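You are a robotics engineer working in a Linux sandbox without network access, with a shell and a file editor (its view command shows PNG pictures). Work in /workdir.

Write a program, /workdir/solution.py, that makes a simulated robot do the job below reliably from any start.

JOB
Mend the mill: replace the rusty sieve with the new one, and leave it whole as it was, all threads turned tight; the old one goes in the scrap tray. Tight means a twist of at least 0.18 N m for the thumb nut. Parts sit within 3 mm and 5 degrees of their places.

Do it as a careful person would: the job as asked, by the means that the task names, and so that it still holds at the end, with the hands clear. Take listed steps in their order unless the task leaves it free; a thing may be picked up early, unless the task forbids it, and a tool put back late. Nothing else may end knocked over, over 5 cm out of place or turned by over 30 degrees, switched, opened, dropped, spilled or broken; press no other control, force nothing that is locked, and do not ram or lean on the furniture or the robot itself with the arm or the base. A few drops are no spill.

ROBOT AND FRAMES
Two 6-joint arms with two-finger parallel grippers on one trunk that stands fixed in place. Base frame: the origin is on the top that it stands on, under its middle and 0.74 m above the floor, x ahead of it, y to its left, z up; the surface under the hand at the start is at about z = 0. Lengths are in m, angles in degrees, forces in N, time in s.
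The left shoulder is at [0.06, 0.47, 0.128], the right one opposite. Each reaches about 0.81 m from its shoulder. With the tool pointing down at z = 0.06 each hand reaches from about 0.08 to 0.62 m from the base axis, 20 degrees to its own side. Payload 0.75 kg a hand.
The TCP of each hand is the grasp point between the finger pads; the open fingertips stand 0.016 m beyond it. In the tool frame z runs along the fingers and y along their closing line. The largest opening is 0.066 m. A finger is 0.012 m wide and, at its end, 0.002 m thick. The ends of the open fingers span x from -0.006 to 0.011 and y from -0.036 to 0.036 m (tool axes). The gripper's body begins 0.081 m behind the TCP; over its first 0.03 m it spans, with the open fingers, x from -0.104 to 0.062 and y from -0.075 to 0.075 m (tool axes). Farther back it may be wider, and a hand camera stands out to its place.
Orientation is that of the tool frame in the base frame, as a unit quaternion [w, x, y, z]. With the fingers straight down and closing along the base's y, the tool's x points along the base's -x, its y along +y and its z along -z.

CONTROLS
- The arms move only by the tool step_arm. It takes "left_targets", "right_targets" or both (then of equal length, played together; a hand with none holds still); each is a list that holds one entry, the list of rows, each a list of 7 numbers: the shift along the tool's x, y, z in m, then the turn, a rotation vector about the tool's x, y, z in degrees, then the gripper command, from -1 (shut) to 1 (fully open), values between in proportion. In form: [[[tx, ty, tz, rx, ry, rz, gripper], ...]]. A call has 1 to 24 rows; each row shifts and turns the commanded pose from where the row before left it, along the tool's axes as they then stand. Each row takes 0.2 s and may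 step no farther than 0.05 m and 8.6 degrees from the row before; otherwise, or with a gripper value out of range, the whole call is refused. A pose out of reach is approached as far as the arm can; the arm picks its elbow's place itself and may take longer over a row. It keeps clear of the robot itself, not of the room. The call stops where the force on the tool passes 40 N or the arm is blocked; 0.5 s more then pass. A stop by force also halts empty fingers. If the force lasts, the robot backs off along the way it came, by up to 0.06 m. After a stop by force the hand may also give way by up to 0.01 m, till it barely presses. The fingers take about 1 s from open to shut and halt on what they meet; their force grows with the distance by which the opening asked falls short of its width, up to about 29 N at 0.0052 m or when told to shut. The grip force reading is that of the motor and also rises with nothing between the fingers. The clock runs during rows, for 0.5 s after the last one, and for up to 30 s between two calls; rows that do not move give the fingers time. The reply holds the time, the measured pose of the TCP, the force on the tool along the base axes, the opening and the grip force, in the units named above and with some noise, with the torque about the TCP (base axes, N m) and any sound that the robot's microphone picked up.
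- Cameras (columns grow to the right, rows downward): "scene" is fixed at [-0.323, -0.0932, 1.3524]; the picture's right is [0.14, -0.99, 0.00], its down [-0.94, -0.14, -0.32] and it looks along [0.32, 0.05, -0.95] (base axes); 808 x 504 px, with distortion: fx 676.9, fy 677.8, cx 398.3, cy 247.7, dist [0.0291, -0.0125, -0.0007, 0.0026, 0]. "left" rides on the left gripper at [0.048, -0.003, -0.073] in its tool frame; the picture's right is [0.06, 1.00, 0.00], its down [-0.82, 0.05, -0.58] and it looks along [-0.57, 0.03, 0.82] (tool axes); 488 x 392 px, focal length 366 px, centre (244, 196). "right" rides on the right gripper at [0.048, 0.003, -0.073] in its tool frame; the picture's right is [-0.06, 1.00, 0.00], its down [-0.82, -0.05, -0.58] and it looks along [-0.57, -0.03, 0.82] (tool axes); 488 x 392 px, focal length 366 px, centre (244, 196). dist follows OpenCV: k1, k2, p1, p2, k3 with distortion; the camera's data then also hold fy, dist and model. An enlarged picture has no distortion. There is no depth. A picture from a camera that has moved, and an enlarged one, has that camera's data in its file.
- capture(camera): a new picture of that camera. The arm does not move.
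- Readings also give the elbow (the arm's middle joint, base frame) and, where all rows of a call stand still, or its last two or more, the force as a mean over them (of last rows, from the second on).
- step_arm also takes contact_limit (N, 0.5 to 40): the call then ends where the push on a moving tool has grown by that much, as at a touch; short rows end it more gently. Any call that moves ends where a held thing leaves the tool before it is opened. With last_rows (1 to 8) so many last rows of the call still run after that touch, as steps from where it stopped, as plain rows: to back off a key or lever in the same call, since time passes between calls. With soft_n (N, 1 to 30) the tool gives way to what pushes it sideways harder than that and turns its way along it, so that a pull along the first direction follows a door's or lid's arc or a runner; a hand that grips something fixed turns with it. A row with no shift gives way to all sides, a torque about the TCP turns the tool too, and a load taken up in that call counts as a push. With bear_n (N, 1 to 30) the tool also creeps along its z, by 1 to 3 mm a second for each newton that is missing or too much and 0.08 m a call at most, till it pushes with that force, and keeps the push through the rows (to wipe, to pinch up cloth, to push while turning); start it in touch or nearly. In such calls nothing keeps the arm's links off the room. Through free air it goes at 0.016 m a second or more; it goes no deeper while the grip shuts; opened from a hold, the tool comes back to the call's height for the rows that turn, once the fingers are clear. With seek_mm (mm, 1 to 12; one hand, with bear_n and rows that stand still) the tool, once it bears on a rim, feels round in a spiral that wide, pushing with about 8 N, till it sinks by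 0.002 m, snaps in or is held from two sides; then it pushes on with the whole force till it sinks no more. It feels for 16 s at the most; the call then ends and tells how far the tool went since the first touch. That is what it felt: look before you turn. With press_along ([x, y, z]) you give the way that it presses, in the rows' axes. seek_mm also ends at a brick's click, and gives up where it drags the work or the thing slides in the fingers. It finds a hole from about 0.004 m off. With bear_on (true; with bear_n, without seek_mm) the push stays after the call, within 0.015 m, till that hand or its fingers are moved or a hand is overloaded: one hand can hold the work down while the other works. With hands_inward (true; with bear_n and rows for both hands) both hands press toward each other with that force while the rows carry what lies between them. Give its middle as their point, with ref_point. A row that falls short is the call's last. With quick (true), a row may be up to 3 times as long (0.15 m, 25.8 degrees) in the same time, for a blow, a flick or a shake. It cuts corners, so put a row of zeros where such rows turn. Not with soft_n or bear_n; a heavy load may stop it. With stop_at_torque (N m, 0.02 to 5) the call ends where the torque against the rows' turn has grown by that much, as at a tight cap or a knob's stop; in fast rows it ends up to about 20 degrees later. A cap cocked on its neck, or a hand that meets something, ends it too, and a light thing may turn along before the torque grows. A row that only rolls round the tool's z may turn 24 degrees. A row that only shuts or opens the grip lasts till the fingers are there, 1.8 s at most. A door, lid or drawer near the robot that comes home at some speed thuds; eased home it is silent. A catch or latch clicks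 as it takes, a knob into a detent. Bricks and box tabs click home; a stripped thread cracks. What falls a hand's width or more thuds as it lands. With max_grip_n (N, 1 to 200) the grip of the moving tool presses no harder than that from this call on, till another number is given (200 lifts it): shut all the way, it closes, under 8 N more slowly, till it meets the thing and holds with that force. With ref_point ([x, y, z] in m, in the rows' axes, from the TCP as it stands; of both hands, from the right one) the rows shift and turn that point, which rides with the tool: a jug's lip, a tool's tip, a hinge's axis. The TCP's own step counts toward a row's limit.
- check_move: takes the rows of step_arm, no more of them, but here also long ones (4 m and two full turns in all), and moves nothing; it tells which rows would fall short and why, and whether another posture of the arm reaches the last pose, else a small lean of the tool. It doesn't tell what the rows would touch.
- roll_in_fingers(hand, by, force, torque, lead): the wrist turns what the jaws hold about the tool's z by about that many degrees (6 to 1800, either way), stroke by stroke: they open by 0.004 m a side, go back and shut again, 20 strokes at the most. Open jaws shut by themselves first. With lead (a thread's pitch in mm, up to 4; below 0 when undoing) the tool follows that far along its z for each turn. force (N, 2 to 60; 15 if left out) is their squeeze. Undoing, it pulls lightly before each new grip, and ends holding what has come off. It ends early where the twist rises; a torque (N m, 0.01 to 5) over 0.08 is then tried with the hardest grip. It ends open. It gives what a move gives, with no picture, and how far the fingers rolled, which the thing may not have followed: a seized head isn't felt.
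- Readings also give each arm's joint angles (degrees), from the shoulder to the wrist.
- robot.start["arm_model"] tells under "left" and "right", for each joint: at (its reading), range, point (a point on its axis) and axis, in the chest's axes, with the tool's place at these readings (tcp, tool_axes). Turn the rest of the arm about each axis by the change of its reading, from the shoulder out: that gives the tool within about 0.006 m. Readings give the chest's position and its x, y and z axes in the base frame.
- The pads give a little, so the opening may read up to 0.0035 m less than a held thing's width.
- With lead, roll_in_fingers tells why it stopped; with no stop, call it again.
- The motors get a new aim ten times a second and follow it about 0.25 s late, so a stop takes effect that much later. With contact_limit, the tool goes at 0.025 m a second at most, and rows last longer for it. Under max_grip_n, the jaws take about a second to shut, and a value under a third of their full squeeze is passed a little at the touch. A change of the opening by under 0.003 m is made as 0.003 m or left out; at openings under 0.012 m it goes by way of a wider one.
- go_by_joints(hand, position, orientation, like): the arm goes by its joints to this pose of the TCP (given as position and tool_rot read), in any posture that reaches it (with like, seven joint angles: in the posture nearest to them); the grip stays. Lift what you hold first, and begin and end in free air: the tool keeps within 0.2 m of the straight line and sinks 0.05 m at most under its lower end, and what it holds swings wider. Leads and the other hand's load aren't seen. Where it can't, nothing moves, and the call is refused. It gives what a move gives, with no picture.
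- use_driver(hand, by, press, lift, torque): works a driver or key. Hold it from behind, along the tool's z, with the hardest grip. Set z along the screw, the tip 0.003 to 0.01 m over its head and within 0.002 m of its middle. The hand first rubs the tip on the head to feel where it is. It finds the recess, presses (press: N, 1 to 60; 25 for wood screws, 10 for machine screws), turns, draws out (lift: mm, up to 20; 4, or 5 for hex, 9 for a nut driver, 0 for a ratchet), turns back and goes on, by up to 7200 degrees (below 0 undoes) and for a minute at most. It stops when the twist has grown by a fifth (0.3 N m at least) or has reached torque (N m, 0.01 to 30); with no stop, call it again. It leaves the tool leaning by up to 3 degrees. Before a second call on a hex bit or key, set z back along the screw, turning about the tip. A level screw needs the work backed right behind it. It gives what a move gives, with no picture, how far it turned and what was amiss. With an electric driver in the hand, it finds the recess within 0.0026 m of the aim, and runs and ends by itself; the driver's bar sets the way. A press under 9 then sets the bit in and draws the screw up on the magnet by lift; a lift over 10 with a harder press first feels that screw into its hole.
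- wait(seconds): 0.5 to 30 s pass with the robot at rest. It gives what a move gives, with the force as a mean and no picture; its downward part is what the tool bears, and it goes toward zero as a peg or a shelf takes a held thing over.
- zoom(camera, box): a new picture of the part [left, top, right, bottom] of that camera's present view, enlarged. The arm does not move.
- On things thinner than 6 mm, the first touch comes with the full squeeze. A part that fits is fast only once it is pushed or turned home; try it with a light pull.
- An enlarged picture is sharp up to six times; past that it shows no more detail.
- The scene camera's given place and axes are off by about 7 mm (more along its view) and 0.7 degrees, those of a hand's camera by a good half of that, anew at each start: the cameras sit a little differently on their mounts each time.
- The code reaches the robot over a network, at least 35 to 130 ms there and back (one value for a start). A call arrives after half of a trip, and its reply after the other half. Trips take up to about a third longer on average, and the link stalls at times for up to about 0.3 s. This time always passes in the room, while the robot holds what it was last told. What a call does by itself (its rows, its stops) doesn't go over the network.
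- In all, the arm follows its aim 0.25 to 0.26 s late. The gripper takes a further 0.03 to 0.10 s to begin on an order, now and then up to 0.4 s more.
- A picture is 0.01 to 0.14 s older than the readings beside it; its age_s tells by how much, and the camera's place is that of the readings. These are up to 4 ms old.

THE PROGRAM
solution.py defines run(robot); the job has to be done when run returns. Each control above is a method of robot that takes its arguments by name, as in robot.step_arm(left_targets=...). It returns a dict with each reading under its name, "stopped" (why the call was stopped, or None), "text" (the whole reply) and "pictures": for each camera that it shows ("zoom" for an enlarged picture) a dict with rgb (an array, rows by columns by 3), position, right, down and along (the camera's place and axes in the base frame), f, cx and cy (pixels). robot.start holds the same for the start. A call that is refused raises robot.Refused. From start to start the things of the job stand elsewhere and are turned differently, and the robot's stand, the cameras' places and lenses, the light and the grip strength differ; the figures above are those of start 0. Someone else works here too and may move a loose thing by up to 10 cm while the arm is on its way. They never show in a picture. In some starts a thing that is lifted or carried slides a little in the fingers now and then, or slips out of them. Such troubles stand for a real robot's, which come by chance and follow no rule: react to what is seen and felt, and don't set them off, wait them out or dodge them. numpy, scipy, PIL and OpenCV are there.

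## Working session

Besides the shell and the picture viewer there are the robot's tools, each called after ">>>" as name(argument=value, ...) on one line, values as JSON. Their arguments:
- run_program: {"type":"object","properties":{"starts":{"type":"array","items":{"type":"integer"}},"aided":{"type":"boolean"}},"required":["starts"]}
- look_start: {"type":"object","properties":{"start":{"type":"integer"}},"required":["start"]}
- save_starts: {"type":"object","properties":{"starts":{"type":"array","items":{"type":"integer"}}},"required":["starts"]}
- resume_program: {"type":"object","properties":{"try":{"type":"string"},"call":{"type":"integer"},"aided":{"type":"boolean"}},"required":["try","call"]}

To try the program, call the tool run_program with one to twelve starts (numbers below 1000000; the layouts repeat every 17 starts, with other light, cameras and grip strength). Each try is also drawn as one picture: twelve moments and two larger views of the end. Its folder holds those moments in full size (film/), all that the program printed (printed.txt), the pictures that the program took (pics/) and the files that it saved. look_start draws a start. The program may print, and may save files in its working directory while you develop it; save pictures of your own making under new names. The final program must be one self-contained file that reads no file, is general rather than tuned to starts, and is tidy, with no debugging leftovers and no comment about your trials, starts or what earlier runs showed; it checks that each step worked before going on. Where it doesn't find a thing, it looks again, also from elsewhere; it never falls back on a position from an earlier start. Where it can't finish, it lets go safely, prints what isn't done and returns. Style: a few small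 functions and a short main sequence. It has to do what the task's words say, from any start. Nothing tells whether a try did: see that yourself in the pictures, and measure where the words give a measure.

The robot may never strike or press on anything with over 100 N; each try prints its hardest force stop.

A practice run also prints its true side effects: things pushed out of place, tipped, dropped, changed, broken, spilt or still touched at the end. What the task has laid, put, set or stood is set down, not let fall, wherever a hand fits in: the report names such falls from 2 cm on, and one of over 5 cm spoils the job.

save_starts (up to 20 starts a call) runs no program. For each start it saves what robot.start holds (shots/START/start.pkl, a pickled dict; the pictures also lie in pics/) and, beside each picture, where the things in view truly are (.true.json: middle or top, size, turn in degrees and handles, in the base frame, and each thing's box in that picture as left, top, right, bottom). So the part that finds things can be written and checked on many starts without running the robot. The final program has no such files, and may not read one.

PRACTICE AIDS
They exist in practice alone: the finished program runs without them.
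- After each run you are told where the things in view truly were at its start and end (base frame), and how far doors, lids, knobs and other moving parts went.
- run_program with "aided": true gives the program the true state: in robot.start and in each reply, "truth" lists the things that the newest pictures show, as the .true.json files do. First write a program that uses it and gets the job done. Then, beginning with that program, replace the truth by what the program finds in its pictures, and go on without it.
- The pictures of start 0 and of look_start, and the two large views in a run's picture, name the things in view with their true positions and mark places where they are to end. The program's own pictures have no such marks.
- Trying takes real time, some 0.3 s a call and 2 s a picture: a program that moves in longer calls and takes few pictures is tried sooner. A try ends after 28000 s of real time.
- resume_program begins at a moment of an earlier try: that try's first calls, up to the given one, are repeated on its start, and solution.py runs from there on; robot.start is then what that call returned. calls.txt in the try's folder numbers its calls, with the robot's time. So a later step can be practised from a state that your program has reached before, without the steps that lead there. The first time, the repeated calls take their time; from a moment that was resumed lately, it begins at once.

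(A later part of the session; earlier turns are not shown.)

```bash
cd /workdir && sed -n 360,700p src/e_steps.py; cat dev/build.sh; cat dev/harness.py
```

```text
        arm.travel(grip_place(NUT, mill + level * UP, heading) + 0.03 * UP, heading)
    nut = fit_part(arm.look(), NUT, bench.places[MILL] + level * UP)
    if nut.quality < NUT.quality:
        raise Failed("the thumb nut is not on the post")
    if tilt(nut.axes) > 4 and nut.place[2] > bench.places[MILL][2] + NUT.seat + 0.004:
        bench.threaded = False
        raise Failed("the thumb nut sits cocked on the post")
    top = nut.place + NUT.top * nut.axes[:, 2]
    bench.places[MILL] = top * FLAT + bench.places[MILL] * UP
    goal = grip_place(NUT, top - NUT.top * UP, heading)
    if span(goal - arm.place) > 0.0013 or abs(goal[2] - arm.place[2]) > 0.003:
        arm.settle(goal, attitude(heading))
    return top[2] - NUT.top - bench.places[MILL][2]


def stroke(arm, work):
    """Grip the nut, do the work on it, open and roll back."""
    start = arm.heading
    grip(arm, NUT)
    outcome = work()
    arm.relax()
    arm.jaws(NUT.width + 0.014)
    arm.roll(arm.heading - start)
    return outcome


def unscrew(bench, arm):
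    """Turn the nut left till it is at the post's end and rises no more."""
    def work():
        arm.bear(0.009)
        arm.roll(arm.heading - last, stop_at_torque=0.15 if is_high else 2)

    levels = [NUT.seat + 0.003]
    first, last = arm.headings(bench.places[MILL])
    for _ in range(26):
        levels.append(meet_nut(bench, arm, first, levels[-1]))
        is_high = levels[-1] > POST_TOP - 0.004
        if is_high and len(levels) > 4 and levels[-1] - levels[-4] < 0.0009:
            bench.threaded = False
            arm.rise(0.025)
            return
        stroke(arm, work)
    raise Failed("the thumb nut does not come off")


def turn_home(arm, last):
    """Turn the nut right, bearing on it so that the mill stays put; tell whether it got tight."""
    arm.bear(0.011)
    arm.roll(arm.heading - last, step=12, stop_at_torque=0.15)
    for _ in range(int((arm.heading - last) / 4)):
        arm.bear(0.013)
        arm.roll(4)
        if arm.twist > TIGHT:
            return True
    return False


def tighten(bench, arm):
    """Screw down the nut that the hand has set on the post."""
    arm.held, bench.threaded, levels = None, True, [rest_level(NUT)]
    last, first = arm.headings(bench.places[MILL])
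    while not stroke(arm, lambda: turn_home(arm, last)):
        levels.append(meet_nut(bench, arm, first, levels[-1]))
        if len(levels) > 5 and levels[-1] > levels[-6] - 0.001:
            raise Failed("the thumb nut does not take the thread")
    arm.rise(0.025)


# ---------------------------------------------------------------- mishaps

def landing_places(bench, part):
    """Where a part may have fallen: where it was last, in the mill, or where its colour shows."""
    last = bench.places.get(part, bench.places[MILL])
    yield from (last, bench.places[MILL])
    for view in bench.outlooks(last):
        yield from (fit.place for fit in [find_in(view, part, 0.0)] if fit)
        for patch in silhouettes(view, BODIES[part], 0.04, WORKSPACE):
            middle = patch.mean(axis=0)
            if view.share(is_ground, middle, span(patch - middle).max() + 0.008) > 0.3:
                yield middle


def measure_fallen(bench, arm, body, place, distance, least):
    """The middle and the axis of a body that lies near this place, from four sides; or None."""
    choices = []
    for heading in np.linspace(*arm.headings(place), 4):
        axes = attitude(heading)
        hand = place - axes @ (arm.camera + distance * unit(arm.camera_axes[:, 2] + 0.4 * UP))
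        arm.travel(bench.draw_back(arm, hand * FLAT) + max(hand[2], CLEAR_LEVEL + 0.02) * UP, heading, 0)
        view = arm.look()
        found = silhouettes(view, body, place[2], square(place, 0.16))
        found.sort(key=lambda patch: span(patch.mean(axis=0) - place))
        choices.append([touching_planes(view, patch) for patch in found[:2]] + [np.zeros((0, 5))])
    fits = [fit_body(planes, body) for planes in map(np.vstack, product(*choices)) if len(planes) > 24]
    touches, middle, axis = max(fits, key=lambda fit: fit[0], default=(0, place, UP))
    gap = middle[2] - arm.table + min(level * axis[2] - radius * span(axis) for radius, level in body.profile)
    if touches < least or not -0.015 < gap < 0.09 + body.level or not off_robot(middle, 0.02):
        return None
    return middle - (gap < 0.008) * gap * UP, axis


def approach(bench, arm, part, middle, axis):
    """The heading and the lean with which to grip a fallen part, and the part's own lean then."""
    aside = (middle - bench.places[MILL]) * FLAT
    outward = arm.lean_for(middle, CLEAR_LEVEL + BODIES[part].level)
    way = aside if span(axis) < 0.2 or (part in (NUT, COLLAR) and span(aside) < 0.135) else axis
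    heading = np.clip(wrap(2 * bearing(way)) / 2, *arm.headings(middle)) if outward < 5 else arm.heading_for(middle)
    slant = np.degrees(np.arctan2(-axis @ toward(heading), axis[2]))
    most = (20 if span(aside) < BY_THE_MILL else 36) * (span(middle - arm.shoulder) > 0.24)
    if outward >= 5:
        return heading, outward, slant
    if span(aside) < 0.135 and middle[2] < arm.table + 0.025:
        return heading, -19 * unit(aside) @ toward(heading), slant  # in under the bowl's rim
    return heading, np.clip(slant, -most, most), slant


def stand_up(bench, arm, part, middle, axis):
    """Grip a fallen part across its axis, swing it upright and stand it on the table."""
    body, spot = BODIES[part], free_spot(bench, arm, part, 0.35)
    heading, lean, slant = approach(bench, arm, part, middle, axis)
    last_lean = np.clip(lean - slant, -body.swing, body.swing)
    pinch, axes = np.array([0.0025, 0, FINGERTIP - body.depth]), attitude(heading, lean)
    arm.jaws(part.width + 0.018)
    arm.travel(middle - axes @ pinch + 0.06 * UP, heading, lean)
    arm.sink(middle - axes @ pinch, axes)
    arm.relax()
    arm.jaws(0)
    if arm.width < 0.008:
        raise Failed(f"the fingers missed the {part.name}")
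    arm.held, arm.held_width = part, arm.width
    arm.held_place = pinch - body.level * attitude(0, last_lean)[2]
    arm.rise(0.03)
    for place in (middle, spot):
        arm.move(place * FLAT + (CLEAR_LEVEL + body.level) * UP, axes)
    set_down(bench, arm, spot, last_lean)


def find_pose(bench, arm, part, place):
    """The middle and the axis of a part that stands or lies near this place; or None."""
    body, mill = BODIES[part], bench.places[MILL]
    fit = span(place - mill) > 0.05 and look_at(arm, part, place, far=True)
    if fit and bench.can_search(arm, part, fit.place):
        fit = look_at(arm, part, fit.place, far=span(fit.place - mill) < BY_THE_MILL) or fit
        foot = fit.place * FLAT + arm.table * UP
        if part is NUT and stands_at(arm, BOSS, foot, play=0.0065):
            return foot + (part.top - body.level) * UP, -UP
        if stands_at(arm, part, foot, play=0.0065):
            return foot + body.level * UP, UP
    pose = measure_fallen(bench, arm, body, place * FLAT + 0.05 * UP, 0.33, 30)
    least = 27 if pose and span(pose[0] - mill) < BY_THE_MILL else 48
    return pose and measure_fallen(bench, arm, body, pose[0], 0.22, least)


def retrieve(bench, part):
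    """Look for a part that has gone astray. Note where it stands, or go a step toward standing it up."""
    mill, visited = locate(bench, bench.fitter, MILL), []
    if stands_at(bench.fitter, part, mill + rest_level(part) * UP, play=0.013):
        bench.states[part] = ON_POST
        return
    for place in landing_places(bench, part):
        arm = bench.arm_for(part, place)
        if not bench.can_search(arm, part, place) or any(span(place - other) < 0.04 for other in visited):
            continue
        visited.append(place)
        bench.clear(but=arm)
        pose = find_pose(bench, arm, part, place)
        if pose:
            middle, axis = pose
            is_by_mill = span(middle - mill) < BY_THE_MILL
            if axis[2] == 1 and (part is CRANK or not is_by_mill):
                bench.places[part], bench.states[part] = middle * FLAT, ON_TABLE
            elif is_by_mill and bench.is_mounted(CRANK):
                take_apart(bench)
            else:
                stand_up(bench, arm, part, middle, axis)
            return
    if not bench.is_mounted(CRANK):
        raise Failed(f"the {part.name} was not found")
    take_apart(bench)  # the part may lie under the paddles


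def back_off(bench):
    """Set down whatever a hand holds, and take the hands away."""
    for arm in bench.arms:
        if arm.held:
            arm.rise(0.05)
            set_down(bench, arm, free_spot(bench, arm, arm.held), arm.lean)
        elif arm.place[2] < CLEAR_LEVEL - 0.025:
            let_go(arm)
    bench.clear()


def recover(bench):
    """After a mishap, see to it that each part is on the post or stands on the table."""
    back_off(bench)
    for _ in range(6):
        strays = [part for part, state in bench.states.items() if state == ASTRAY]
        if not strays:
            return
        retrieve(bench, strays[0])
    raise Failed(f"the {strays[0].name} cannot be stood up")


# ---------------------------------------------------------------- the job

def get_ready(bench):
    """Find the things, and learn how the arms and their cameras truly stand."""
    bench.clear()
    for arm in bench.arms:
        if not (arm.find_camera() or any(arm.look_toward(way) and arm.find_camera() for way in arm.compass())):
            raise Failed(f"the {arm.name} camera does not see the fingers")
    for thing in (NEW_SIEVE, TRAY, MILL):
        bench.places[thing] = next(sightings(bench, thing))
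    rough = bench.places[MILL]
    fitter, carrier = bench.fitter, bench.carrier = bench.nearest(rough), bench.nearest(bench.places[NEW_SIEVE])
    if carrier is not fitter:
        survey(bench, carrier)
        carrier.lean = min(carrier.lean_for(bench.places[MILL], CLEAR_LEVEL), 17.0)
    survey(bench, fitter)
    bench.scene_error += rough - bench.places[MILL] * FLAT
    bench.knob_home = knob_bearing(fitter, bench.places[MILL] + CRANK.seat * UP)
    bench.handle = handle_bearing(bench)
    map_room(bench)


def take_apart(bench):
    arm, spots = bench.fitter, []
    for part in filter(bench.is_mounted, (CRANK, COLLAR, NUT)):
        spots.insert(0, (part, free_spot(bench, arm, part, reserved=spots)))
    for part, spot in spots:
        pick(bench, arm, part)
        set_down(bench, arm, spot, arm.lean)
        if not (stands_at(arm, part, spot) or look_at(arm, part, spot)):
            raise Failed(f"the {part.name} does not stand where it was set down")
        bench.states[part] = ON_TABLE


def scrap_sieve(bench):
    arm = bench.carrier
    if not bench.is_mounted(OLD_SIEVE) and bench.arm_for(OLD_SIEVE, bench.places[OLD_SIEVE]) is not arm:
        put_on(bench, OLD_SIEVE)  # the hands pass it on by way of the post
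    tray = locate(bench, arm, TRAY)
    pick(bench, arm, OLD_SIEVE)
    set_down(bench, arm, tray + 0.004 * UP, arm.lean)
    if span(locate(bench, arm, OLD_SIEVE) - locate(bench, arm, TRAY)) > 0.02:
        raise Failed("the rusty sieve is not in the tray")
    bench.states[OLD_SIEVE] = ON_TABLE


def put_on(bench, part):
    """Fetch a part and seat it on the post; the nut is turned tight."""
    arm = bench.arm_for(part, bench.places[part])
    if part is CRANK:
        handle = handle_bearing(bench)
        bench.knob_home, bench.handle = wrap(bench.knob_home + handle - bench.handle), handle
    mill = locate(bench, arm, MILL)
    heading = arm.headings(mill)[1] if part is NUT else arm.heading_for(mill)
    if part in SIEVES:
        arm.travel(grip_place(part, mill + (POST_TOP + 0.02) * UP, heading), heading)
        mill_stands(bench, arm)  # measured now, as the sieve will hide it
    pick(bench, arm, part)
    if part is CRANK:
        knob = bearing(attitude(0) @ arm.held_axes[:, 0])
        heading = np.clip(wrap(bench.knob_home - knob), *arm.headings(mill) + [-5, 5])
    slip_on(bench, arm, heading)
    if part is NUT:
        tighten(bench, arm)
    else:
        let_go(arm)
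    seat = bench.places[MILL] * FLAT + (arm.table + part.seat) * UP
    if not stands_at(arm, part, seat):
        raise Failed(f"the {part.name} does not sit in its place")
    if part is CRANK:
        aim_crank(bench, arm, seat, heading)
    bench.states[part] = FITTED


def put_together(bench):
    for part in (NEW_SIEVE, CRANK, COLLAR, NUT):
        if bench.states[part] != FITTED:
            put_on(bench, part)


def attempt(bench, *steps):
    """Do the steps, and tell whether they worked."""
    try:
        for step in steps:
            step(bench)
    except (Failed, bench.robot.Refused) as mishap:
        print(f"Mishap: {mishap}.")
        return False
    return True


STEPS = [
    ("find the things", get_ready),
    ("take off the thumb nut, the collar and the crank", take_apart),
    ("put the rusty sieve in the scrap tray", scrap_sieve),
    ("put the mill together with the new sieve and tighten the nut", put_together),
    ("take the hands away", Bench.clear),
]


def run(robot):
    bench = Bench(robot)
    for done, (_, step) in enumerate(STEPS):
        if not (attempt(bench, step) or any(attempt(bench, recover, step) for _ in range(12))):
            attempt(bench, back_off)
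            print("Not done: " + "; ".join(name for name, _ in STEPS[done:]) + ".")
            return
    print("The mill is mended.")
cd /workdir; cat src/[a-e]_*.py > solution.py; [ "$1" = final ] || { cat dev/harness.py; echo "$1"; } >> solution.py; python3 -c "import solution" && rm -rf __pycache__; date


# ======== harness
import pickle, traceback, functools, inspect
np.set_printoptions(precision=1, suppress=True, linewidth=250)
LOG=[]; STATE=dict(t=0,n=0,depth=0,truth=None,tag='')
def fmt(x):
    if isinstance(x,Thing): return x.name
    if isinstance(x,Arm): return x.name
    if isinstance(x,(Bench,View)) or callable(x): return ''
    if isinstance(x,Fit): return 'Fit(%s tilt %.1f q %.2f seen %.2f)'%(x.place*1e3,tilt(x.axes),x.quality,x.seen)
    if isinstance(x,np.ndarray): return str(x*1e3) if x.shape==(3,) else ''
    if isinstance(x,Body): return [k.name for k,b in BODIES.items() if b is x][0]
    if isinstance(x,tuple): return ' '.join(map(fmt,x))
    if isinstance(x,float): return '%.4g'%x
    return str(x)
def say(*a): print('%6.1f #%d'%(STATE['t'],STATE['n']),'. '*STATE['depth']+' '.join(str(x) for x in a if str(x)))
def traced(f,enter=True,extra=None):
    @functools.wraps(f)
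    def g(*a,**k):
        head=f.__name__+' '+' '.join(s for s in map(fmt,a) if s); old=STATE['tag']
        if enter: say('>',head); STATE['tag']=head
        STATE['depth']+=1
        try: r=f(*a,**k)
        except Failed as e:
            if not getattr(e,'told',0): e.told=1; say('FAILED',e)
            raise
        finally: STATE['depth']-=1; STATE['tag']=old
        if r is not None or not enter or extra: say('<',head,'=',fmt(r),extra(r,*a) if extra else '')
        return r
    return g
TN={'mill':'food mill bowl','crank':'paddle crank'}
def true_of(r,view,thing,*a):
    LOG[-1].setdefault('fits',[]).append((thing.name,r and (r.place,r.axes,r.quality)))
    t={t['name']:t for t in STATE['truth'] or []}.get(TN.get(thing.name,thing.name))
    return 'pic %d'%(len(LOG)-1)+(' true %s yaw %s tilt %s'%(np.int32(np.round(np.r_[t['centre'][:2],t['foot_top_z'][0]]*1e3)),t['yaw'],t['tilt']) if t else '')
for _n in 'locate survey mill_stands handle_bearing knob_bearing pick set_down slip_on unscrew tighten get_ready free_spot stands_at take_apart scrap_sieve put_on back_off retrieve measure_fallen stand_up aim_crank map_room'.split():
    if _n in globals(): globals()[_n]=traced(globals()[_n])
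meet_nut=traced(meet_nut,False)
STEPS=[(n,globals().get(f.__name__,f),*r) for n,f,*r in STEPS]
check_hold=(lambda f:lambda arm:(lambda old,r:say('hold',old*1e3,'->',arm.held_place*1e3,'w',arm.width,'tilt',turn_of(arm.axes@arm.held_axes@turn(-bearing((arm.axes@arm.held_axes)[:,0])*UP))) or r)(arm.held_place,f(arm)))(check_hold)
_fit=fit_thing
def fit_thing(*a,**k): return _fit(*a,**k) if inspect.stack(0)[1].function=='find_in' else traced(_fit,False,true_of)(*a,**k)
find_in=traced(find_in,False,true_of)
Arm.find_camera=traced(Arm.find_camera,False,lambda r,a:fmt(a.camera-a.camera_given))
H=[]
_creep=Arm.creep
def creep(s,goal,*a,**k):
    r=_creep(s,goal,*a,**k); H.append('%.1f,%.1f,%.1f|%.0f,%.0f'%(*((s.place-goal)*1e3),(s.read_place[2]-s.aim_place[2])*1e3,s.push)); return r
Arm.creep=creep
def hist(*a):
    s=' '.join(H); H.clear(); return s
Arm.sink=traced(Arm.sink,False,hist); Arm.rise=traced(Arm.rise,False,hist)
Arm.roll=traced(Arm.roll,False,lambda r,a,*x:'twist %.2f push %.0f w %.4f'%(a.twist,a.push,a.width))
_look=Arm.look
def look(s,*a,**k):
    v=_look(s,*a,**k); LOG[-1].update(h=s.name,eye=v.eye,axes=v.axes,p=s.place,R=s.axes,w=float(s.width),surveyed=s.surveyed); return v
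Arm.look=look
_mf=measure_fallen
def measure_fallen(bench,arm,body,place,*a):
    r=_mf(bench,arm,body,place,*a); th=[k for k,b in BODIES.items() if b is body][0]
    for e in LOG[-4:]: e['body']=(th.name,r,place)
    t=[t for e in LOG[-4:] for t in e['truth'] or [] if t['name']==TN.get(th.name,th.name)]
    say('  pics',len(LOG)-4,'..',t and {k:t[-1][k] for k in ('centre','yaw','tilt')})
    return r
DEBUG=dict(on=0,b=None)
def peek(arm,tag):
    if DEBUG['on'] and PEEK:
        old,STATE['tag']=STATE['tag'],tag; arm.look(); DEBUG['b'].scene(square(arm.place*[1.1,1.1,0]+[.03,0,0],0.17)); STATE['tag']=old
        t=[t for e in LOG[-2:] for t in e['truth'] or [] if t['name']==TN.get(DEBUG['on'].name,DEBUG['on'].name)]
        say('  peek',tag,len(LOG)-2,'w',arm.width,t and {k:t[-1][k] for k in ('centre','yaw','tilt')})
def wrapped(f,before=None,after=None):
    def g(*a,**k):
        before and before(*a); r=f(*a,**k); after and after(*a); return r
    return g
stand_up=wrapped(stand_up,lambda b,a,p,*x:DEBUG.update(on=p,b=b),lambda *a:DEBUG.update(on=0))
Arm.rise=wrapped(Arm.rise,lambda a,*x:peek(a,'prerise'))
Arm.sink=wrapped(Arm.sink,lambda a,*x:a.held and peek(a,'presink'),lambda a,*x:a.held and peek(a,'sunk'))
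set_down=wrapped(set_down,lambda b,a,*x:peek(a,'lifted'))
back_off=wrapped(back_off,lambda b:DEBUG.update(on=0))
_ls=np.linalg.lstsq
def lstsq(A,b,**k):
    r=_ls(A,b,**k)
    if A.shape[1]>8: STATE['res']=np.std(A@r[0]-b),A.shape[0],(A@r[0]-b)[-8:-3]
    return r
np.linalg.lstsq=lstsq
survey=wrapped(survey,None,lambda b,a:say('SURVEY',a.name,np.degrees(a.offsets),'res %.2f n %d %s'%STATE['res']))
PEEK=0
DROP=dict(left=None,open=0,done=set(),width=0)
_pick=pick
def pick(bench,arm,part):
    key=part.name,bench.is_mounted(part); DROP['left']=None
    if key not in DROP['done'] and RNG.random()<CHANCE.get(key,0):
        DROP.update(left=RNG.uniform(*RANGE),arm=arm,out=key[1],mill=bench.places[MILL]); say('PLAN DROP',key,DROP['left'])
    DROP['done'].add(key)
    return _pick(bench,arm,part)
def inject(k):
    arm=DROP.get('arm')
    if not arm or not arm.held or arm.name+'_targets' not in k: return
    p,R=arm.aim_place,arm.aim_axes
    for row in k[arm.name+'_targets'][0]:
        if DROP['left'] is not None:
            p,R=p+R@row[:3],R@turn(row[3:6]); d=span(p-DROP['mill'])
            if (d>DROP['left']-0.02 if DROP['out'] else d<DROP['left']+0.02): DROP.update(left=None,open=1); say('INJECTED DROP',arm.held.name,'%.3f'%d)
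        if DROP['open']: row[6]=(arm.held_width+0.01)/0.033-1
class Spy:
    def __init__(s,robot): s.r=robot; s.start=robot.start; s.Refused=robot.Refused
    def __getattr__(s,n):
        def call(**k):
            if n=='step_arm': inject(k)
            r=getattr(s.r,n)(**k); STATE['n']+=1
            if DROP['open']:
                DROP['open']=0; r=s.r.step_arm(**{DROP['arm'].name+'_targets':[[[0]*6+[-1]]]}); STATE['n']+=1
            STATE['t']=r.get('time_s',STATE['t'])
            for p in (r.get('pictures') or {}).values():
                STATE['truth']=r.get('truth'); LOG.append(dict(tag=STATE['tag'],h='scene',pic=p,eye=np.array(p['position']),axes=np.array([p[k] for k in ('right','down','along')]).T,truth=r.get('truth'),n=STATE['n']))
            if n not in ('capture','zoom'):
                x=[l[:170] for l in r['text'].split('\n') if not l.lstrip().startswith(('left','right','chest','time_s','stops so')) and 'joints allow' not in l]
                if x: say('NOTE',x)
            return r
        return call
THINGS={t.name:t for t in (MILL,TRAY,*BODIES)}
class Dump(pickle.Pickler):
    def persistent_id(s,o): return o.name if isinstance(o,Thing) else 'robot' if isinstance(o,Spy) else o.__name__ if o is Bench or o is Arm else None
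class Load(pickle.Unpickler):
    def persistent_load(s,k): return dict(THINGS,robot=STATE['spy'],Bench=Bench,Arm=Arm)[k]
def snapshot(bench):
    with open('state_%d.pkl'%STATE['n'],'wb') as f: Dump(f).dump((bench,bench.robot.start,STATE['n'],STATE['step']))
_attempt=attempt
def attempt(bench,*steps):
    STATE['step']=([f for _,f in STEPS]+[back_off]).index(steps[-1]); snapshot(bench); say('ATTEMPT',STATE['step'],len(steps))
    STATE['tries']=STATE.get('tries',0)+(len(steps)>1)
    if STATE['tries']>MAXTRIES or len(LOG)>MAXPICS or STATE['step']>LASTSTEP: raise SystemExit
    return _attempt(bench,*steps)
_run=run
def run(robot):
    global RNG
    spy=STATE['spy']=Spy(robot); RNG=np.random.default_rng(SEED+int(abs(robot.start['left_position'][1])*1e4))
    try:
        if RESUME:
            import glob
            st=robot.start; S=[(Load(open(f,'rb')).load(),f) for f in glob.glob(RESUME)]
            (bench,spy.start,STATE['n'],k),f=min(S,key=lambda s:sum(np.abs(a.read_place-st[a.name+'_position']).sum() for a in s[0][0].arms)); say('RESUMED',f); FIX(bench)
            for a in bench.arms:
                if np.abs(a.read_place-st[a.name+'_position']).sum()>0.002: a.note(st); a.aim_place,a.aim_axes,a.grip=a.read_place,a.read_axes,float(np.clip(a.width/0.033-1,-1,1))
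            for _,step in STEPS[k:]:
                if not any(attempt(bench,recover,step) for _ in range(8)): break
        else: _run(spy)
        say('END')
    except SystemExit: say('CUT SHORT')
    except Exception: say('CRASH',traceback.format_exc()[-700:])
    finally: pickle.dump(LOG,open('log.pkl','wb')); print(' '*3000)
FIX=lambda b:0
CHANCE,SEED,RESUME,MAXTRIES,MAXPICS,LASTSTEP={},0,None,7,260,9
RANGE=(0.03,0.17)
```

```bash
cd /workdir && sh dev/build.sh "LASTSTEP=0"
```

```text
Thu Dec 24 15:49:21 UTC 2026
```

>>> run_program(starts=[75,69,76,65,70,72], aided=true)

```text
start 75: the program ran to its end; ended at 85 s after 81 calls; force stops 0; side effects: none; picture: runs/045_start75/film.png
truly, at the start (base frame, m): food mill bowl middle [0.19, 0.076, 0.046], turned -101.0 degrees; new sieve middle [0.02, -0.232, 0.012], turned -75.0 degrees; paddle crank middle [0.174, 0.016, 0.088], turned -121.0 degrees; brass collar middle [0.182, 0.027, 0.076], turned -101.0 degrees; thumb nut middle [0.182, 0.027, 0.091], turned -101.0 degrees; rusty sieve middle [0.182, 0.027, 0.048], turned -101.0 degrees; scrap top [0.207, -0.268, 0.004], turned -94.0 degrees; food mill leaflet middle [0.471, 0.029, 0.133], turned -83.0 degrees; scrap tray middle [0.207, -0.268, 0.011], turned -94.0 degrees
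truly, at the end (base frame, m): food mill bowl middle [0.19, 0.076, 0.046], turned -101.0 degrees; new sieve middle [0.02, -0.232, 0.012], turned -75.0 degrees; paddle crank middle [0.174, 0.016, 0.088], turned -121.0 degrees; brass collar middle [0.182, 0.027, 0.076], turned -101.0 degrees; thumb nut middle [0.182, 0.027, 0.091], turned -101.0 degrees; rusty sieve middle [0.182, 0.027, 0.048], turned -101.0 degrees; scrap top [0.207, -0.268, 0.004], turned -94.0 degrees; scrap tray middle [0.207, -0.268, 0.011], turned -94.0 degrees; canning jar middle [0.54, 0.47, 0.059], turned -76.0 degrees

start 69: the program ran to its end; ended at 81 s after 78 calls; force stops 0; side effects: none; picture: runs/045_start69/film.png
truly, at the start (base frame, m): food mill bowl middle [0.2, -0.124, 0.046], turned 99.0 degrees; new sieve middle [0.277, 0.17, 0.012], turned 75.0 degrees; paddle crank middle [0.197, -0.062, 0.088], turned 79.0 degrees; thumb nut middle [0.192, -0.076, 0.091], turned 99.0 degrees; rusty sieve middle [0.192, -0.076, 0.048], turned 99.0 degrees; scrap top [0.043, 0.176, 0.004], turned 86.0 degrees; scrap tray middle [0.043, 0.176, 0.011], turned 86.0 degrees
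truly, at the end (base frame, m): food mill bowl middle [0.2, -0.124, 0.046], turned 99.0 degrees; new sieve middle [0.277, 0.17, 0.012], turned 75.0 degrees; paddle crank middle [0.197, -0.062, 0.088], turned 79.0 degrees; thumb nut middle [0.192, -0.076, 0.091], turned 99.0 degrees; rusty sieve middle [0.192, -0.076, 0.048], turned 99.0 degrees; scrap top [0.043, 0.176, 0.004], turned 86.0 degrees; scrap tray middle [0.043, 0.176, 0.011], turned 86.0 degrees

start 76: the program ran to its end; ended at 42 s after 48 calls; force stops 0; side effects: none; picture: runs/045_start76/film.png
truly, at the start (base frame, m): food mill bowl middle [0.189, 0.027, 0.046], turned -94.0 degrees; new sieve middle [0.028, -0.201, 0.012], turned -95.0 degrees; paddle crank middle [0.179, -0.034, 0.088], turned -114.0 degrees; thumb nut middle [0.186, -0.022, 0.091], turned -94.0 degrees; rusty sieve middle [0.186, -0.022, 0.048], turned -94.0 degrees; scrap top [0.217, -0.237, 0.004], turned -81.0 degrees; canning jar middle [0.51, 0.58, 0.059], turned -101.0 degrees; canning jar middle [0.54, 0.47, 0.059], turned -76.0 degrees; scrap tray middle [0.217, -0.237, 0.011], turned -81.0 degrees; food mill leaflet middle [0.494, -0.067, 0.133], turned -95.0 degrees
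truly, at the end (base frame, m): food mill bowl middle [0.189, 0.027, 0.046], turned -94.0 degrees; new sieve middle [0.028, -0.201, 0.012], turned -95.0 degrees; paddle crank middle [0.179, -0.034, 0.088], turned -114.0 degrees; brass collar middle [0.186, -0.022, 0.076], turned -94.0 degrees; thumb nut middle [0.186, -0.022, 0.091], turned -94.0 degrees; rusty sieve middle [0.186, -0.022, 0.048], turned -94.0 degrees; scrap top [0.217, -0.237, 0.004], turned -81.0 degrees; canning jar middle [0.51, 0.58, 0.059], turned -101.0 degrees; canning jar middle [0.54, 0.47, 0.059], turned -76.0 degrees

start 65: the program ran to its end; ended at 48 s after 54 calls; force stops 0; side effects: none; picture: runs/045_start65/film.png
truly, at the start (base frame, m): food mill bowl middle [0.201, -0.067, 0.046], turned -99.0 degrees; new sieve middle [-0.006, -0.271, 0.012], turned -89.0 degrees; paddle crank middle [0.186, -0.127, 0.088], turned -119.0 degrees; thumb nut middle [0.195, -0.116, 0.091], turned -99.0 degrees; rusty sieve middle [0.195, -0.116, 0.048], turned -99.0 degrees; scrap top [0.225, -0.345, 0.004], turned -70.0 degrees; canning jar middle [0.51, 0.48, 0.059], turned -101.0 degrees; scrap tray middle [0.225, -0.345, 0.011], turned -70.0 degrees; canning jar middle [0.54, 0.37, 0.059], turned -76.0 degrees
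truly, at the end (base frame, m): food mill bowl middle [0.201, -0.067, 0.046], turned -99.0 degrees; new sieve middle [-0.006, -0.271, 0.012], turned -89.0 degrees; paddle crank middle [0.186, -0.127, 0.088], turned -119.0 degrees; thumb nut middle [0.195, -0.116, 0.091], turned -99.0 degrees; rusty sieve middle [0.195, -0.116, 0.048], turned -99.0 degrees; scrap top [0.225, -0.345, 0.004], turned -70.0 degrees; canning jar middle [0.51, 0.48, 0.059], turned -101.0 degrees; canning jar middle [0.54, 0.37, 0.059], turned -76.0 degrees; scrap tray middle [0.225, -0.345, 0.011], turned -70.0 degrees

start 70: the program ran to its end; ended at 88 s after 90 calls; force stops 0; side effects: none; picture: runs/045_start70/film.png
truly, at the start (base frame, m): food mill bowl middle [0.207, 0.104, 0.046], turned -104.0 degrees; new sieve middle [0.045, -0.201, 0.012], turned -122.0 degrees; paddle crank middle [0.186, 0.045, 0.088], turned -124.0 degrees; thumb nut middle [0.195, 0.056, 0.091], turned -104.0 degrees; rusty sieve middle [0.195, 0.056, 0.048], turned -104.0 degrees; scrap top [0.242, -0.245, 0.004], turned -73.0 degrees; food mill leaflet middle [0.464, 0.045, 0.133], turned -93.0 degrees; scrap tray middle [0.242, -0.245, 0.011], turned -73.0 degrees; canning jar middle [0.54, 0.47, 0.059], turned -76.0 degrees
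truly, at the end (base frame, m): food mill bowl middle [0.207, 0.104, 0.046], turned -104.0 degrees; new sieve middle [0.045, -0.201, 0.012], turned -122.0 degrees; paddle crank middle [0.186, 0.045, 0.088], turned -124.0 degrees; thumb nut middle [0.195, 0.056, 0.091], turned -104.0 degrees; rusty sieve middle [0.195, 0.056, 0.048], turned -104.0 degrees; scrap top [0.242, -0.245, 0.004], turned -73.0 degrees; scrap tray middle [0.242, -0.245, 0.011], turned -73.0 degrees; canning jar middle [0.51, 0.58, 0.059], turned -101.0 degrees; canning jar middle [0.54, 0.47, 0.059], turned -76.0 degrees

start 72: the program ran to its end; ended at 77 s after 82 calls; force stops 0; side effects: none; picture: runs/045_start72/film.png
truly, at the start (base frame, m): food mill bowl middle [0.21, 0.118, 0.046], turned -88.0 degrees; new sieve middle [0.021, -0.238, 0.012], turned -76.0 degrees; paddle crank middle [0.207, 0.056, 0.088], turned -108.0 degrees; thumb nut middle [0.213, 0.069, 0.091], turned -88.0 degrees; rusty sieve middle [0.213, 0.069, 0.048], turned -88.0 degrees; scrap top [0.234, -0.237, 0.004], turned -54.0 degrees; food mill leaflet middle [0.494, -0.037, 0.133], turned -91.0 degrees; scrap tray middle [0.234, -0.237, 0.011], turned -54.0 degrees; canning jar middle [0.54, 0.47, 0.059], turned -76.0 degrees
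truly, at the end (base frame, m): food mill bowl middle [0.21, 0.118, 0.046], turned -88.0 degrees; new sieve middle [0.021, -0.238, 0.012], turned -76.0 degrees; paddle crank middle [0.207, 0.056, 0.088], turned -108.0 degrees; thumb nut middle [0.213, 0.069, 0.091], turned -88.0 degrees; rusty sieve middle [0.213, 0.069, 0.048], turned -88.0 degrees; scrap top [0.234, -0.237, 0.004], turned -54.0 degrees; scrap tray middle [0.234, -0.237, 0.011], turned -54.0 degrees; canning jar middle [0.51, 0.58, 0.059], turned -101.0 degrees; canning jar middle [0.54, 0.47, 0.059], turned -76.0 degrees
```

```bash
cd /workdir && grep -H "SURVEY\|FAILED\|CRASH\|Mishap" runs/045_*/printed.txt | cut -c1-220
```

```text
runs/045_start65/printed.txt:  21.4 #26 . SURVEY right [-2.  -0.7 -0.1  5.9 -0.5 -6.4 -0.1  0.4] res 0.69 n 67 [-0.7 -0.8  0.2 -0.1 -0.2]
runs/045_start69/printed.txt:  23.0 #23 . SURVEY left [-0.2 -0.3 -0.   1.  -1.6 -1.  -0.3  0.1] res 0.30 n 59 [ 0.6  0.4  0.2 -0.5 -0.3]
runs/045_start69/printed.txt:  42.9 #41 . SURVEY right [ 0.1  0.2 -0.3 -0.6 -0.8 -0.3  0.  -0. ] res 0.29 n 67 [ 0.2  0.5 -0.2 -1.1 -0.4]
runs/045_start70/printed.txt:  20.8 #22 . SURVEY right [ 0.6  0.1  0.5 -2.5 -0.5  2.1  0.1  0.3] res 0.42 n 59 [-0.7 -0.6  0.7  0.3 -0.1]
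runs/045_start70/printed.txt:  43.0 #43 . SURVEY left [ 1.4  0.2 -0.  -7.5  0.  -1.1 -0.1  0.1] res 0.72 n 67 [-0.9  0.  -0.1  0.4  0.5]
runs/045_start72/printed.txt:  19.8 #23 . SURVEY right [ 0.3 -0.3  0.4 -1.5  0.8 -1.4  0.1  0.1] res 0.49 n 59 [-0.5 -1.2 -0.7  1.  -0.4]
runs/045_start72/printed.txt:  39.3 #42 . SURVEY left [ 0.5 -0.   0.3 -2.5  0.4 -4.8 -0.1 -0.2] res 0.46 n 67 [-0.  -0.4 -0.   0.4  0.6]
runs/045_start75/printed.txt:  22.6 #23 . SURVEY right [ 0.5  0.1  0.3 -2.2 -0.2 -0.   0.5  0.3] res 0.34 n 59 [ 0.2 -0.8  0.1  0.6  0.3]
runs/045_start75/printed.txt:  44.2 #42 . SURVEY left [ 0.4  0.2  0.2 -2.  -0.1  1.1 -0.1 -0.4] res 0.36 n 67 [ 0.1 -0.2 -0.3  0.7  0.8]
runs/045_start76/printed.txt:  19.2 #24 . SURVEY right [-0.1 -0.3 -0.5  0.8 -1.4 -0.3 -0.1  0.3] res 0.72 n 67 [ 0.8  0.5 -0.2 -1.   0.2]
```

```bash
cd /workdir && sh dev/build.sh "MAXPICS=300" && rm -rf dev/src_046 && cp -r src dev/src_046
```

```text
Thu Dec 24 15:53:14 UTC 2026
```

>>> run_program(starts=[75,80,81,82,83,84,85,86,87,88,89,90], aided=true)

```text
start 75: the program ran to its end; ended at 904 s after 761 calls; force stops 0; side effects: none; picture: runs/046_start75/film.png
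truly, at the start (base frame, m): food mill bowl middle [0.19, 0.076, 0.046], turned -101.0 degrees; new sieve middle [0.02, -0.232, 0.012], turned -75.0 degrees; paddle crank middle [0.174, 0.016, 0.088], turned -121.0 degrees; brass collar middle [0.182, 0.027, 0.076], turned -101.0 degrees; thumb nut middle [0.182, 0.027, 0.091], turned -101.0 degrees; rusty sieve middle [0.182, 0.027, 0.048], turned -101.0 degrees; scrap top [0.207, -0.268, 0.004], turned -94.0 degrees; food mill leaflet middle [0.471, 0.029, 0.133], turned -83.0 degrees; scrap tray middle [0.207, -0.268, 0.011], turned -94.0 degrees
truly, at the end (base frame, m): food mill bowl middle [0.194, 0.07, 0.046], turned -100.0 degrees; new sieve middle [0.187, 0.021, 0.048], turned -82.0 degrees; paddle crank middle [0.178, 0.01, 0.088], turned -120.0 degrees; brass collar middle [0.187, 0.021, 0.076], turned -99.0 degrees; thumb nut middle [0.187, 0.021, 0.091], turned 69.0 degrees; rusty sieve middle [0.207, -0.267, 0.016], turned -119.0 degrees; scrap top [0.207, -0.268, 0.004], turned -94.0 degrees; scrap tray middle [0.207, -0.268, 0.011], turned -94.0 degrees; canning jar middle [0.54, 0.47, 0.059], turned -76.0 degrees

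start 80: the program ran to its end; ended at 907 s after 780 calls; force stops 0; side effects: none; picture: runs/046_start80/film.png
truly, at the start (base frame, m): food mill bowl middle [0.159, 0.111, 0.046], turned -90.0 degrees; new sieve middle [0.116, -0.245, 0.012], turned -119.0 degrees; paddle crank middle [0.153, 0.049, 0.088], turned -110.0 degrees; thumb nut middle [0.16, 0.062, 0.091], turned -90.0 degrees; rusty sieve middle [0.16, 0.062, 0.048], turned -90.0 degrees; scrap top [0.326, -0.193, 0.004], turned -96.0 degrees; food mill leaflet middle [0.453, 0.179, 0.133], turned -87.0 degrees; scrap tray middle [0.326, -0.193, 0.011], turned -96.0 degrees
truly, at the end (base frame, m): food mill bowl middle [0.159, 0.112, 0.046], turned -88.0 degrees; new sieve middle [0.162, 0.064, 0.048], turned -120.0 degrees; paddle crank middle [0.155, 0.05, 0.088], turned -108.0 degrees; brass collar middle [0.161, 0.063, 0.076], turned -96.0 degrees; thumb nut middle [0.162, 0.063, 0.091], turned 32.0 degrees; rusty sieve middle [0.328, -0.193, 0.016], turned -119.0 degrees; scrap top [0.326, -0.193, 0.004], turned -96.0 degrees; canning jar middle [0.51, 0.58, 0.059], turned -101.0 degrees; canning jar middle [0.54, 0.47, 0.059], turned -76.0 degrees; scrap tray middle [0.326, -0.193, 0.011], turned -96.0 degrees; food mill leaflet middle [0.453, 0.179, 0.133], turned -87.0 degrees

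start 81: the program ran to its end; ended at 784 s after 717 calls; force stops 0; side effects: none; picture: runs/046_start81/film.png
truly, at the start (base frame, m): food mill bowl middle [0.216, 0.112, 0.046], turned -80.0 degrees; new sieve middle [0.044, -0.167, 0.012], turned -105.0 degrees; paddle crank middle [0.222, 0.05, 0.088], turned -100.0 degrees; thumb nut middle [0.226, 0.063, 0.091], turned -80.0 degrees; rusty sieve middle [0.226, 0.063, 0.048], turned -80.0 degrees; scrap top [0.227, -0.261, 0.004], turned -92.0 degrees; food mill leaflet middle [0.486, 0.159, 0.133], turned -92.0 degrees; scrap tray middle [0.227, -0.261, 0.011], turned -92.0 degrees; canning jar middle [0.54, 0.47, 0.059], turned -76.0 degrees
truly, at the end (base frame, m): food mill bowl middle [0.221, 0.109, 0.046], turned -81.0 degrees; new sieve middle [0.23, 0.06, 0.048], turned -86.0 degrees; paddle crank middle [0.226, 0.048, 0.088], turned -103.0 degrees; brass collar middle [0.23, 0.061, 0.076], turned -88.0 degrees; thumb nut middle [0.23, 0.061, 0.091], turned 53.0 degrees; rusty sieve middle [0.23, -0.26, 0.016], turned -106.0 degrees; scrap top [0.227, -0.261, 0.004], turned -92.0 degrees; canning jar middle [0.51, 0.58, 0.059], turned -101.0 degrees; scrap tray middle [0.227, -0.261, 0.011], turned -92.0 degrees; canning jar middle [0.54, 0.47, 0.059], turned -76.0 degrees; food mill leaflet middle [0.486, 0.159, 0.133], turned -92.0 degrees

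start 82: the program ran to its end; ended at 943 s after 825 calls; force stops 0; side effects: none; picture: runs/046_start82/film.png
truly, at the start (base frame, m): food mill bowl middle [0.201, -0.067, 0.046], turned -99.0 degrees; new sieve middle [-0.006, -0.271, 0.012], turned -88.0 degrees; paddle crank middle [0.187, -0.127, 0.088], turned -119.0 degrees; thumb nut middle [0.195, -0.116, 0.091], turned -99.0 degrees; rusty sieve middle [0.195, -0.116, 0.048], turned -99.0 degrees; scrap top [0.225, -0.345, 0.004], turned -70.0 degrees; canning jar middle [0.51, 0.48, 0.059], turned -101.0 degrees; canning jar middle [0.54, 0.37, 0.059], turned -76.0 degrees; scrap tray middle [0.225, -0.345, 0.011], turned -70.0 degrees
truly, at the end (base frame, m): food mill bowl middle [0.204, -0.064, 0.046], turned -97.0 degrees; new sieve middle [0.199, -0.113, 0.048], turned -108.0 degrees; paddle crank middle [0.191, -0.125, 0.088], turned -117.0 degrees; brass collar middle [0.199, -0.113, 0.076], turned -89.0 degrees; thumb nut middle [0.199, -0.113, 0.091], turned -147.0 degrees; rusty sieve middle [0.223, -0.343, 0.016], turned -117.0 degrees; scrap top [0.225, -0.345, 0.004], turned -70.0 degrees; scrap tray middle [0.225, -0.345, 0.011], turned -70.0 degrees; canning jar middle [0.51, 0.48, 0.059], turned -101.0 degrees; canning jar middle [0.54, 0.37, 0.059], turned -76.0 degrees

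start 83: the program ran to its end; ended at 911 s after 862 calls; force stops 0; side effects: none; picture: runs/046_start83/film.png
truly, at the start (base frame, m): food mill bowl middle [0.214, 0.11, 0.046], turned -71.0 degrees; new sieve middle [0.027, -0.187, 0.012], turned -108.0 degrees; paddle crank middle [0.229, 0.05, 0.088], turned -91.0 degrees; brass collar middle [0.231, 0.064, 0.076], turned -71.0 degrees; thumb nut middle [0.231, 0.064, 0.091], turned -71.0 degrees; rusty sieve middle [0.231, 0.064, 0.048], turned -71.0 degrees; scrap top [0.237, -0.225, 0.004], turned -97.0 degrees; food mill leaflet middle [0.49, -0.03, 0.133], turned -87.0 degrees; scrap tray middle [0.237, -0.225, 0.011], turned -97.0 degrees; canning jar middle [0.54, 0.47, 0.059], turned -76.0 degrees
truly, at the end (base frame, m): food mill bowl middle [0.216, 0.112, 0.046], turned -67.0 degrees; new sieve middle [0.236, 0.068, 0.048], turned -84.0 degrees; paddle crank middle [0.235, 0.053, 0.088], turned -87.0 degrees; brass collar middle [0.236, 0.067, 0.076], turned -76.0 degrees; thumb nut middle [0.236, 0.067, 0.091], turned 37.0 degrees; rusty sieve middle [0.239, -0.225, 0.016], turned -86.0 degrees; scrap top [0.237, -0.225, 0.004], turned -97.0 degrees; canning jar middle [0.51, 0.58, 0.059], turned -101.0 degrees; canning jar middle [0.54, 0.47, 0.059], turned -76.0 degrees; scrap tray middle [0.237, -0.225, 0.011], turned -97.0 degrees

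start 84: the program ran to its end; ended at 850 s after 809 calls; force stops 0; side effects: none; picture: runs/046_start84/film.png
truly, at the start (base frame, m): food mill bowl middle [0.21, 0.06, 0.046], turned -77.0 degrees; new sieve middle [0.072, -0.261, 0.012], turned -103.0 degrees; paddle crank middle [0.219, -0.002, 0.088], turned -97.0 degrees; brass collar middle [0.222, 0.012, 0.076], turned -77.0 degrees; thumb nut middle [0.222, 0.012, 0.091], turned -77.0 degrees; rusty sieve middle [0.222, 0.012, 0.048], turned -77.0 degrees; scrap top [0.283, -0.248, 0.004], turned -77.0 degrees; scrap tray middle [0.283, -0.248, 0.011], turned -77.0 degrees; food mill leaflet middle [0.49, 0.147, 0.133], turned -93.0 degrees
truly, at the end (base frame, m): food mill bowl middle [0.212, 0.057, 0.046], turned -76.0 degrees; new sieve middle [0.224, 0.009, 0.048], turned -124.0 degrees; paddle crank middle [0.221, -0.005, 0.088], turned -96.0 degrees; brass collar middle [0.224, 0.009, 0.076], turned -95.0 degrees; thumb nut middle [0.224, 0.009, 0.091], turned 42.0 degrees; rusty sieve middle [0.282, -0.246, 0.016], turned -112.0 degrees; scrap top [0.283, -0.248, 0.004], turned -77.0 degrees; canning jar middle [0.51, 0.58, 0.059], turned -101.0 degrees; canning jar middle [0.54, 0.47, 0.059], turned -76.0 degrees; scrap tray middle [0.283, -0.248, 0.011], turned -77.0 degrees; food mill leaflet middle [0.49, 0.147, 0.133], turned -93.0 degrees

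start 85: the program ran to its end; ended at 864 s after 771 calls; force stops 0; side effects: none; picture: runs/046_start85/film.png
truly, at the start (base frame, m): food mill bowl middle [0.192, 0.122, 0.046], turned -80.0 degrees; new sieve middle [0.018, -0.193, 0.012], turned -113.0 degrees; paddle crank middle [0.198, 0.06, 0.088], turned -100.0 degrees; brass collar middle [0.202, 0.073, 0.076], turned -80.0 degrees; thumb nut middle [0.202, 0.073, 0.091], turned -80.0 degrees; rusty sieve middle [0.202, 0.073, 0.048], turned -80.0 degrees; scrap top [0.203, -0.269, 0.004], turned -87.0 degrees; food mill leaflet middle [0.493, 0.034, 0.133], turned -88.0 degrees; scrap tray middle [0.203, -0.269, 0.011], turned -87.0 degrees
truly, at the end (base frame, m): food mill bowl middle [0.197, 0.118, 0.046], turned -81.0 degrees; new sieve middle [0.206, 0.069, 0.048], turned -84.0 degrees; paddle crank middle [0.202, 0.055, 0.088], turned -101.0 degrees; brass collar middle [0.206, 0.069, 0.076], turned -71.0 degrees; thumb nut middle [0.206, 0.069, 0.091], turned 153.0 degrees; rusty sieve middle [0.201, -0.269, 0.016], turned -101.0 degrees; scrap top [0.203, -0.269, 0.004], turned -87.0 degrees; scrap tray middle [0.203, -0.269, 0.011], turned -87.0 degrees

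start 86: the program ran to its end; ended at 919 s after 768 calls; force stops 0; side effects: none; picture: runs/046_start86/film.png
truly, at the start (base frame, m): food mill bowl middle [0.2, -0.124, 0.046], turned 99.0 degrees; new sieve middle [0.277, 0.17, 0.012], turned 75.0 degrees; paddle crank middle [0.197, -0.062, 0.088], turned 79.0 degrees; thumb nut middle [0.192, -0.076, 0.091], turned 99.0 degrees; rusty sieve middle [0.192, -0.076, 0.048], turned 99.0 degrees; scrap top [0.043, 0.176, 0.004], turned 86.0 degrees; scrap tray middle [0.043, 0.176, 0.011], turned 86.0 degrees
truly, at the end (base frame, m): food mill bowl middle [0.2, -0.114, 0.046], turned 99.0 degrees; new sieve middle [0.192, -0.066, 0.048], turned 52.0 degrees; paddle crank middle [0.196, -0.052, 0.088], turned 80.0 degrees; brass collar middle [0.191, -0.065, 0.076], turned 91.0 degrees; thumb nut middle [0.191, -0.066, 0.091], turned 36.0 degrees; rusty sieve middle [0.041, 0.176, 0.016], turned 116.0 degrees; scrap top [0.043, 0.176, 0.004], turned 85.0 degrees; scrap tray middle [0.043, 0.176, 0.011], turned 85.0 degrees

start 87: the program ran to its end; ended at 882 s after 786 calls; force stops 0; side effects: none; picture: runs/046_start87/film.png
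truly, at the start (base frame, m): food mill bowl middle [0.207, 0.104, 0.046], turned -104.0 degrees; new sieve middle [0.045, -0.201, 0.012], turned -122.0 degrees; paddle crank middle [0.186, 0.046, 0.088], turned -124.0 degrees; brass collar middle [0.195, 0.056, 0.076], turned -104.0 degrees; thumb nut middle [0.195, 0.056, 0.091], turned -104.0 degrees; rusty sieve middle [0.195, 0.056, 0.048], turned -104.0 degrees; scrap top [0.243, -0.245, 0.004], turned -73.0 degrees; food mill leaflet middle [0.464, 0.045, 0.133], turned -93.0 degrees; scrap tray middle [0.243, -0.245, 0.011], turned -73.0 degrees
truly, at the end (base frame, m): food mill bowl middle [0.211, 0.098, 0.046], turned -105.0 degrees; new sieve middle [0.198, 0.05, 0.048], turned -117.0 degrees; paddle crank middle [0.19, 0.04, 0.088], turned -124.0 degrees; brass collar middle [0.198, 0.05, 0.076], turned -97.0 degrees; thumb nut middle [0.199, 0.05, 0.091], turned 121.0 degrees; rusty sieve middle [0.245, -0.244, 0.016], turned -128.0 degrees; scrap top [0.243, -0.245, 0.004], turned -73.0 degrees; canning jar middle [0.51, 0.58, 0.059], turned -101.0 degrees; canning jar middle [0.54, 0.47, 0.059], turned -76.0 degrees; scrap tray middle [0.243, -0.245, 0.011], turned -73.0 degrees

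start 88: the program ran to its end; ended at 802 s after 737 calls; force stops 0; side effects: none; picture: runs/046_start88/film.png
truly, at the start (base frame, m): food mill bowl middle [0.192, 0.084, 0.046], turned -93.0 degrees; new sieve middle [0.009, -0.202, 0.012], turned -96.0 degrees; paddle crank middle [0.184, 0.023, 0.088], turned -113.0 degrees; thumb nut middle [0.191, 0.035, 0.091], turned -93.0 degrees; rusty sieve middle [0.191, 0.035, 0.048], turned -93.0 degrees; scrap top [0.209, -0.186, 0.004], turned -79.0 degrees; food mill leaflet middle [0.469, 0.018, 0.133], turned -100.0 degrees; scrap tray middle [0.209, -0.186, 0.011], turned -79.0 degrees
truly, at the end (base frame, m): food mill bowl middle [0.195, 0.082, 0.046], turned -93.0 degrees; new sieve middle [0.194, 0.032, 0.048], turned -57.0 degrees; paddle crank middle [0.188, 0.02, 0.088], turned -112.0 degrees; brass collar middle [0.194, 0.032, 0.076], turned -98.0 degrees; thumb nut middle [0.194, 0.033, 0.091], turned -64.0 degrees; rusty sieve middle [0.212, -0.184, 0.016], turned -98.0 degrees; scrap top [0.209, -0.186, 0.004], turned -79.0 degrees; canning jar middle [0.51, 0.58, 0.059], turned -101.0 degrees; canning jar middle [0.54, 0.47, 0.059], turned -76.0 degrees; scrap tray middle [0.209, -0.186, 0.011], turned -79.0 degrees

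start 89: the program ran to its end; ended at 1087 s after 960 calls; force stops 0; side effects: none; picture: runs/046_start89/film.png
truly, at the start (base frame, m): food mill bowl middle [0.21, 0.118, 0.046], turned -88.0 degrees; new sieve middle [0.021, -0.238, 0.012], turned -76.0 degrees; paddle crank middle [0.207, 0.056, 0.088], turned -108.0 degrees; thumb nut middle [0.213, 0.069, 0.091], turned -88.0 degrees; rusty sieve middle [0.213, 0.069, 0.048], turned -88.0 degrees; scrap top [0.234, -0.237, 0.004], turned -54.0 degrees; food mill leaflet middle [0.494, -0.037, 0.133], turned -91.0 degrees; scrap tray middle [0.234, -0.237, 0.011], turned -54.0 degrees
truly, at the end (base frame, m): food mill bowl middle [0.21, 0.115, 0.046], turned -88.0 degrees; new sieve middle [0.021, -0.238, 0.012], turned -76.0 degrees; paddle crank middle [0.281, 0.268, 0.048], turned -62.0 degrees; brass collar middle [0.426, 0.315, 0.006], turned -43.0 degrees; thumb nut middle [0.311, 0.432, 0.01], turned -61.0 degrees; rusty sieve middle [0.234, -0.235, 0.016], turned -103.0 degrees; scrap top [0.234, -0.236, 0.004], turned -54.0 degrees; scrap tray middle [0.234, -0.236, 0.011], turned -54.0 degrees; canning jar middle [0.51, 0.58, 0.059], turned -101.0 degrees; canning jar middle [0.54, 0.47, 0.059], turned -76.0 degrees

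start 90: the program ran to its end; ended at 797 s after 738 calls; force stops 0; side effects: none; picture: runs/046_start90/film.png
truly, at the start (base frame, m): food mill bowl middle [0.19, 0.113, 0.046], turned -100.0 degrees; new sieve middle [0.034, -0.176, 0.012], turned -125.0 degrees; paddle crank middle [0.174, 0.053, 0.088], turned -120.0 degrees; thumb nut middle [0.182, 0.064, 0.091], turned -100.0 degrees; rusty sieve middle [0.182, 0.064, 0.048], turned -100.0 degrees; scrap top [0.241, -0.196, 0.004], turned -63.0 degrees; food mill leaflet middle [0.473, -0.013, 0.133], turned -89.0 degrees; scrap tray middle [0.241, -0.196, 0.011], turned -63.0 degrees; canning jar middle [0.54, 0.47, 0.059], turned -76.0 degrees
truly, at the end (base frame, m): food mill bowl middle [0.195, 0.108, 0.046], turned -100.0 degrees; new sieve middle [0.187, 0.059, 0.048], turned -101.0 degrees; paddle crank middle [0.179, 0.048, 0.088], turned -120.0 degrees; brass collar middle [0.187, 0.059, 0.076], turned -98.0 degrees; thumb nut middle [0.187, 0.059, 0.091], turned 105.0 degrees; rusty sieve middle [0.241, -0.195, 0.016], turned -119.0 degrees; scrap top [0.241, -0.196, 0.004], turned -63.0 degrees; canning jar middle [0.54, 0.47, 0.059], turned -76.0 degrees; scrap tray middle [0.241, -0.196, 0.011], turned -63.0 degrees
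```

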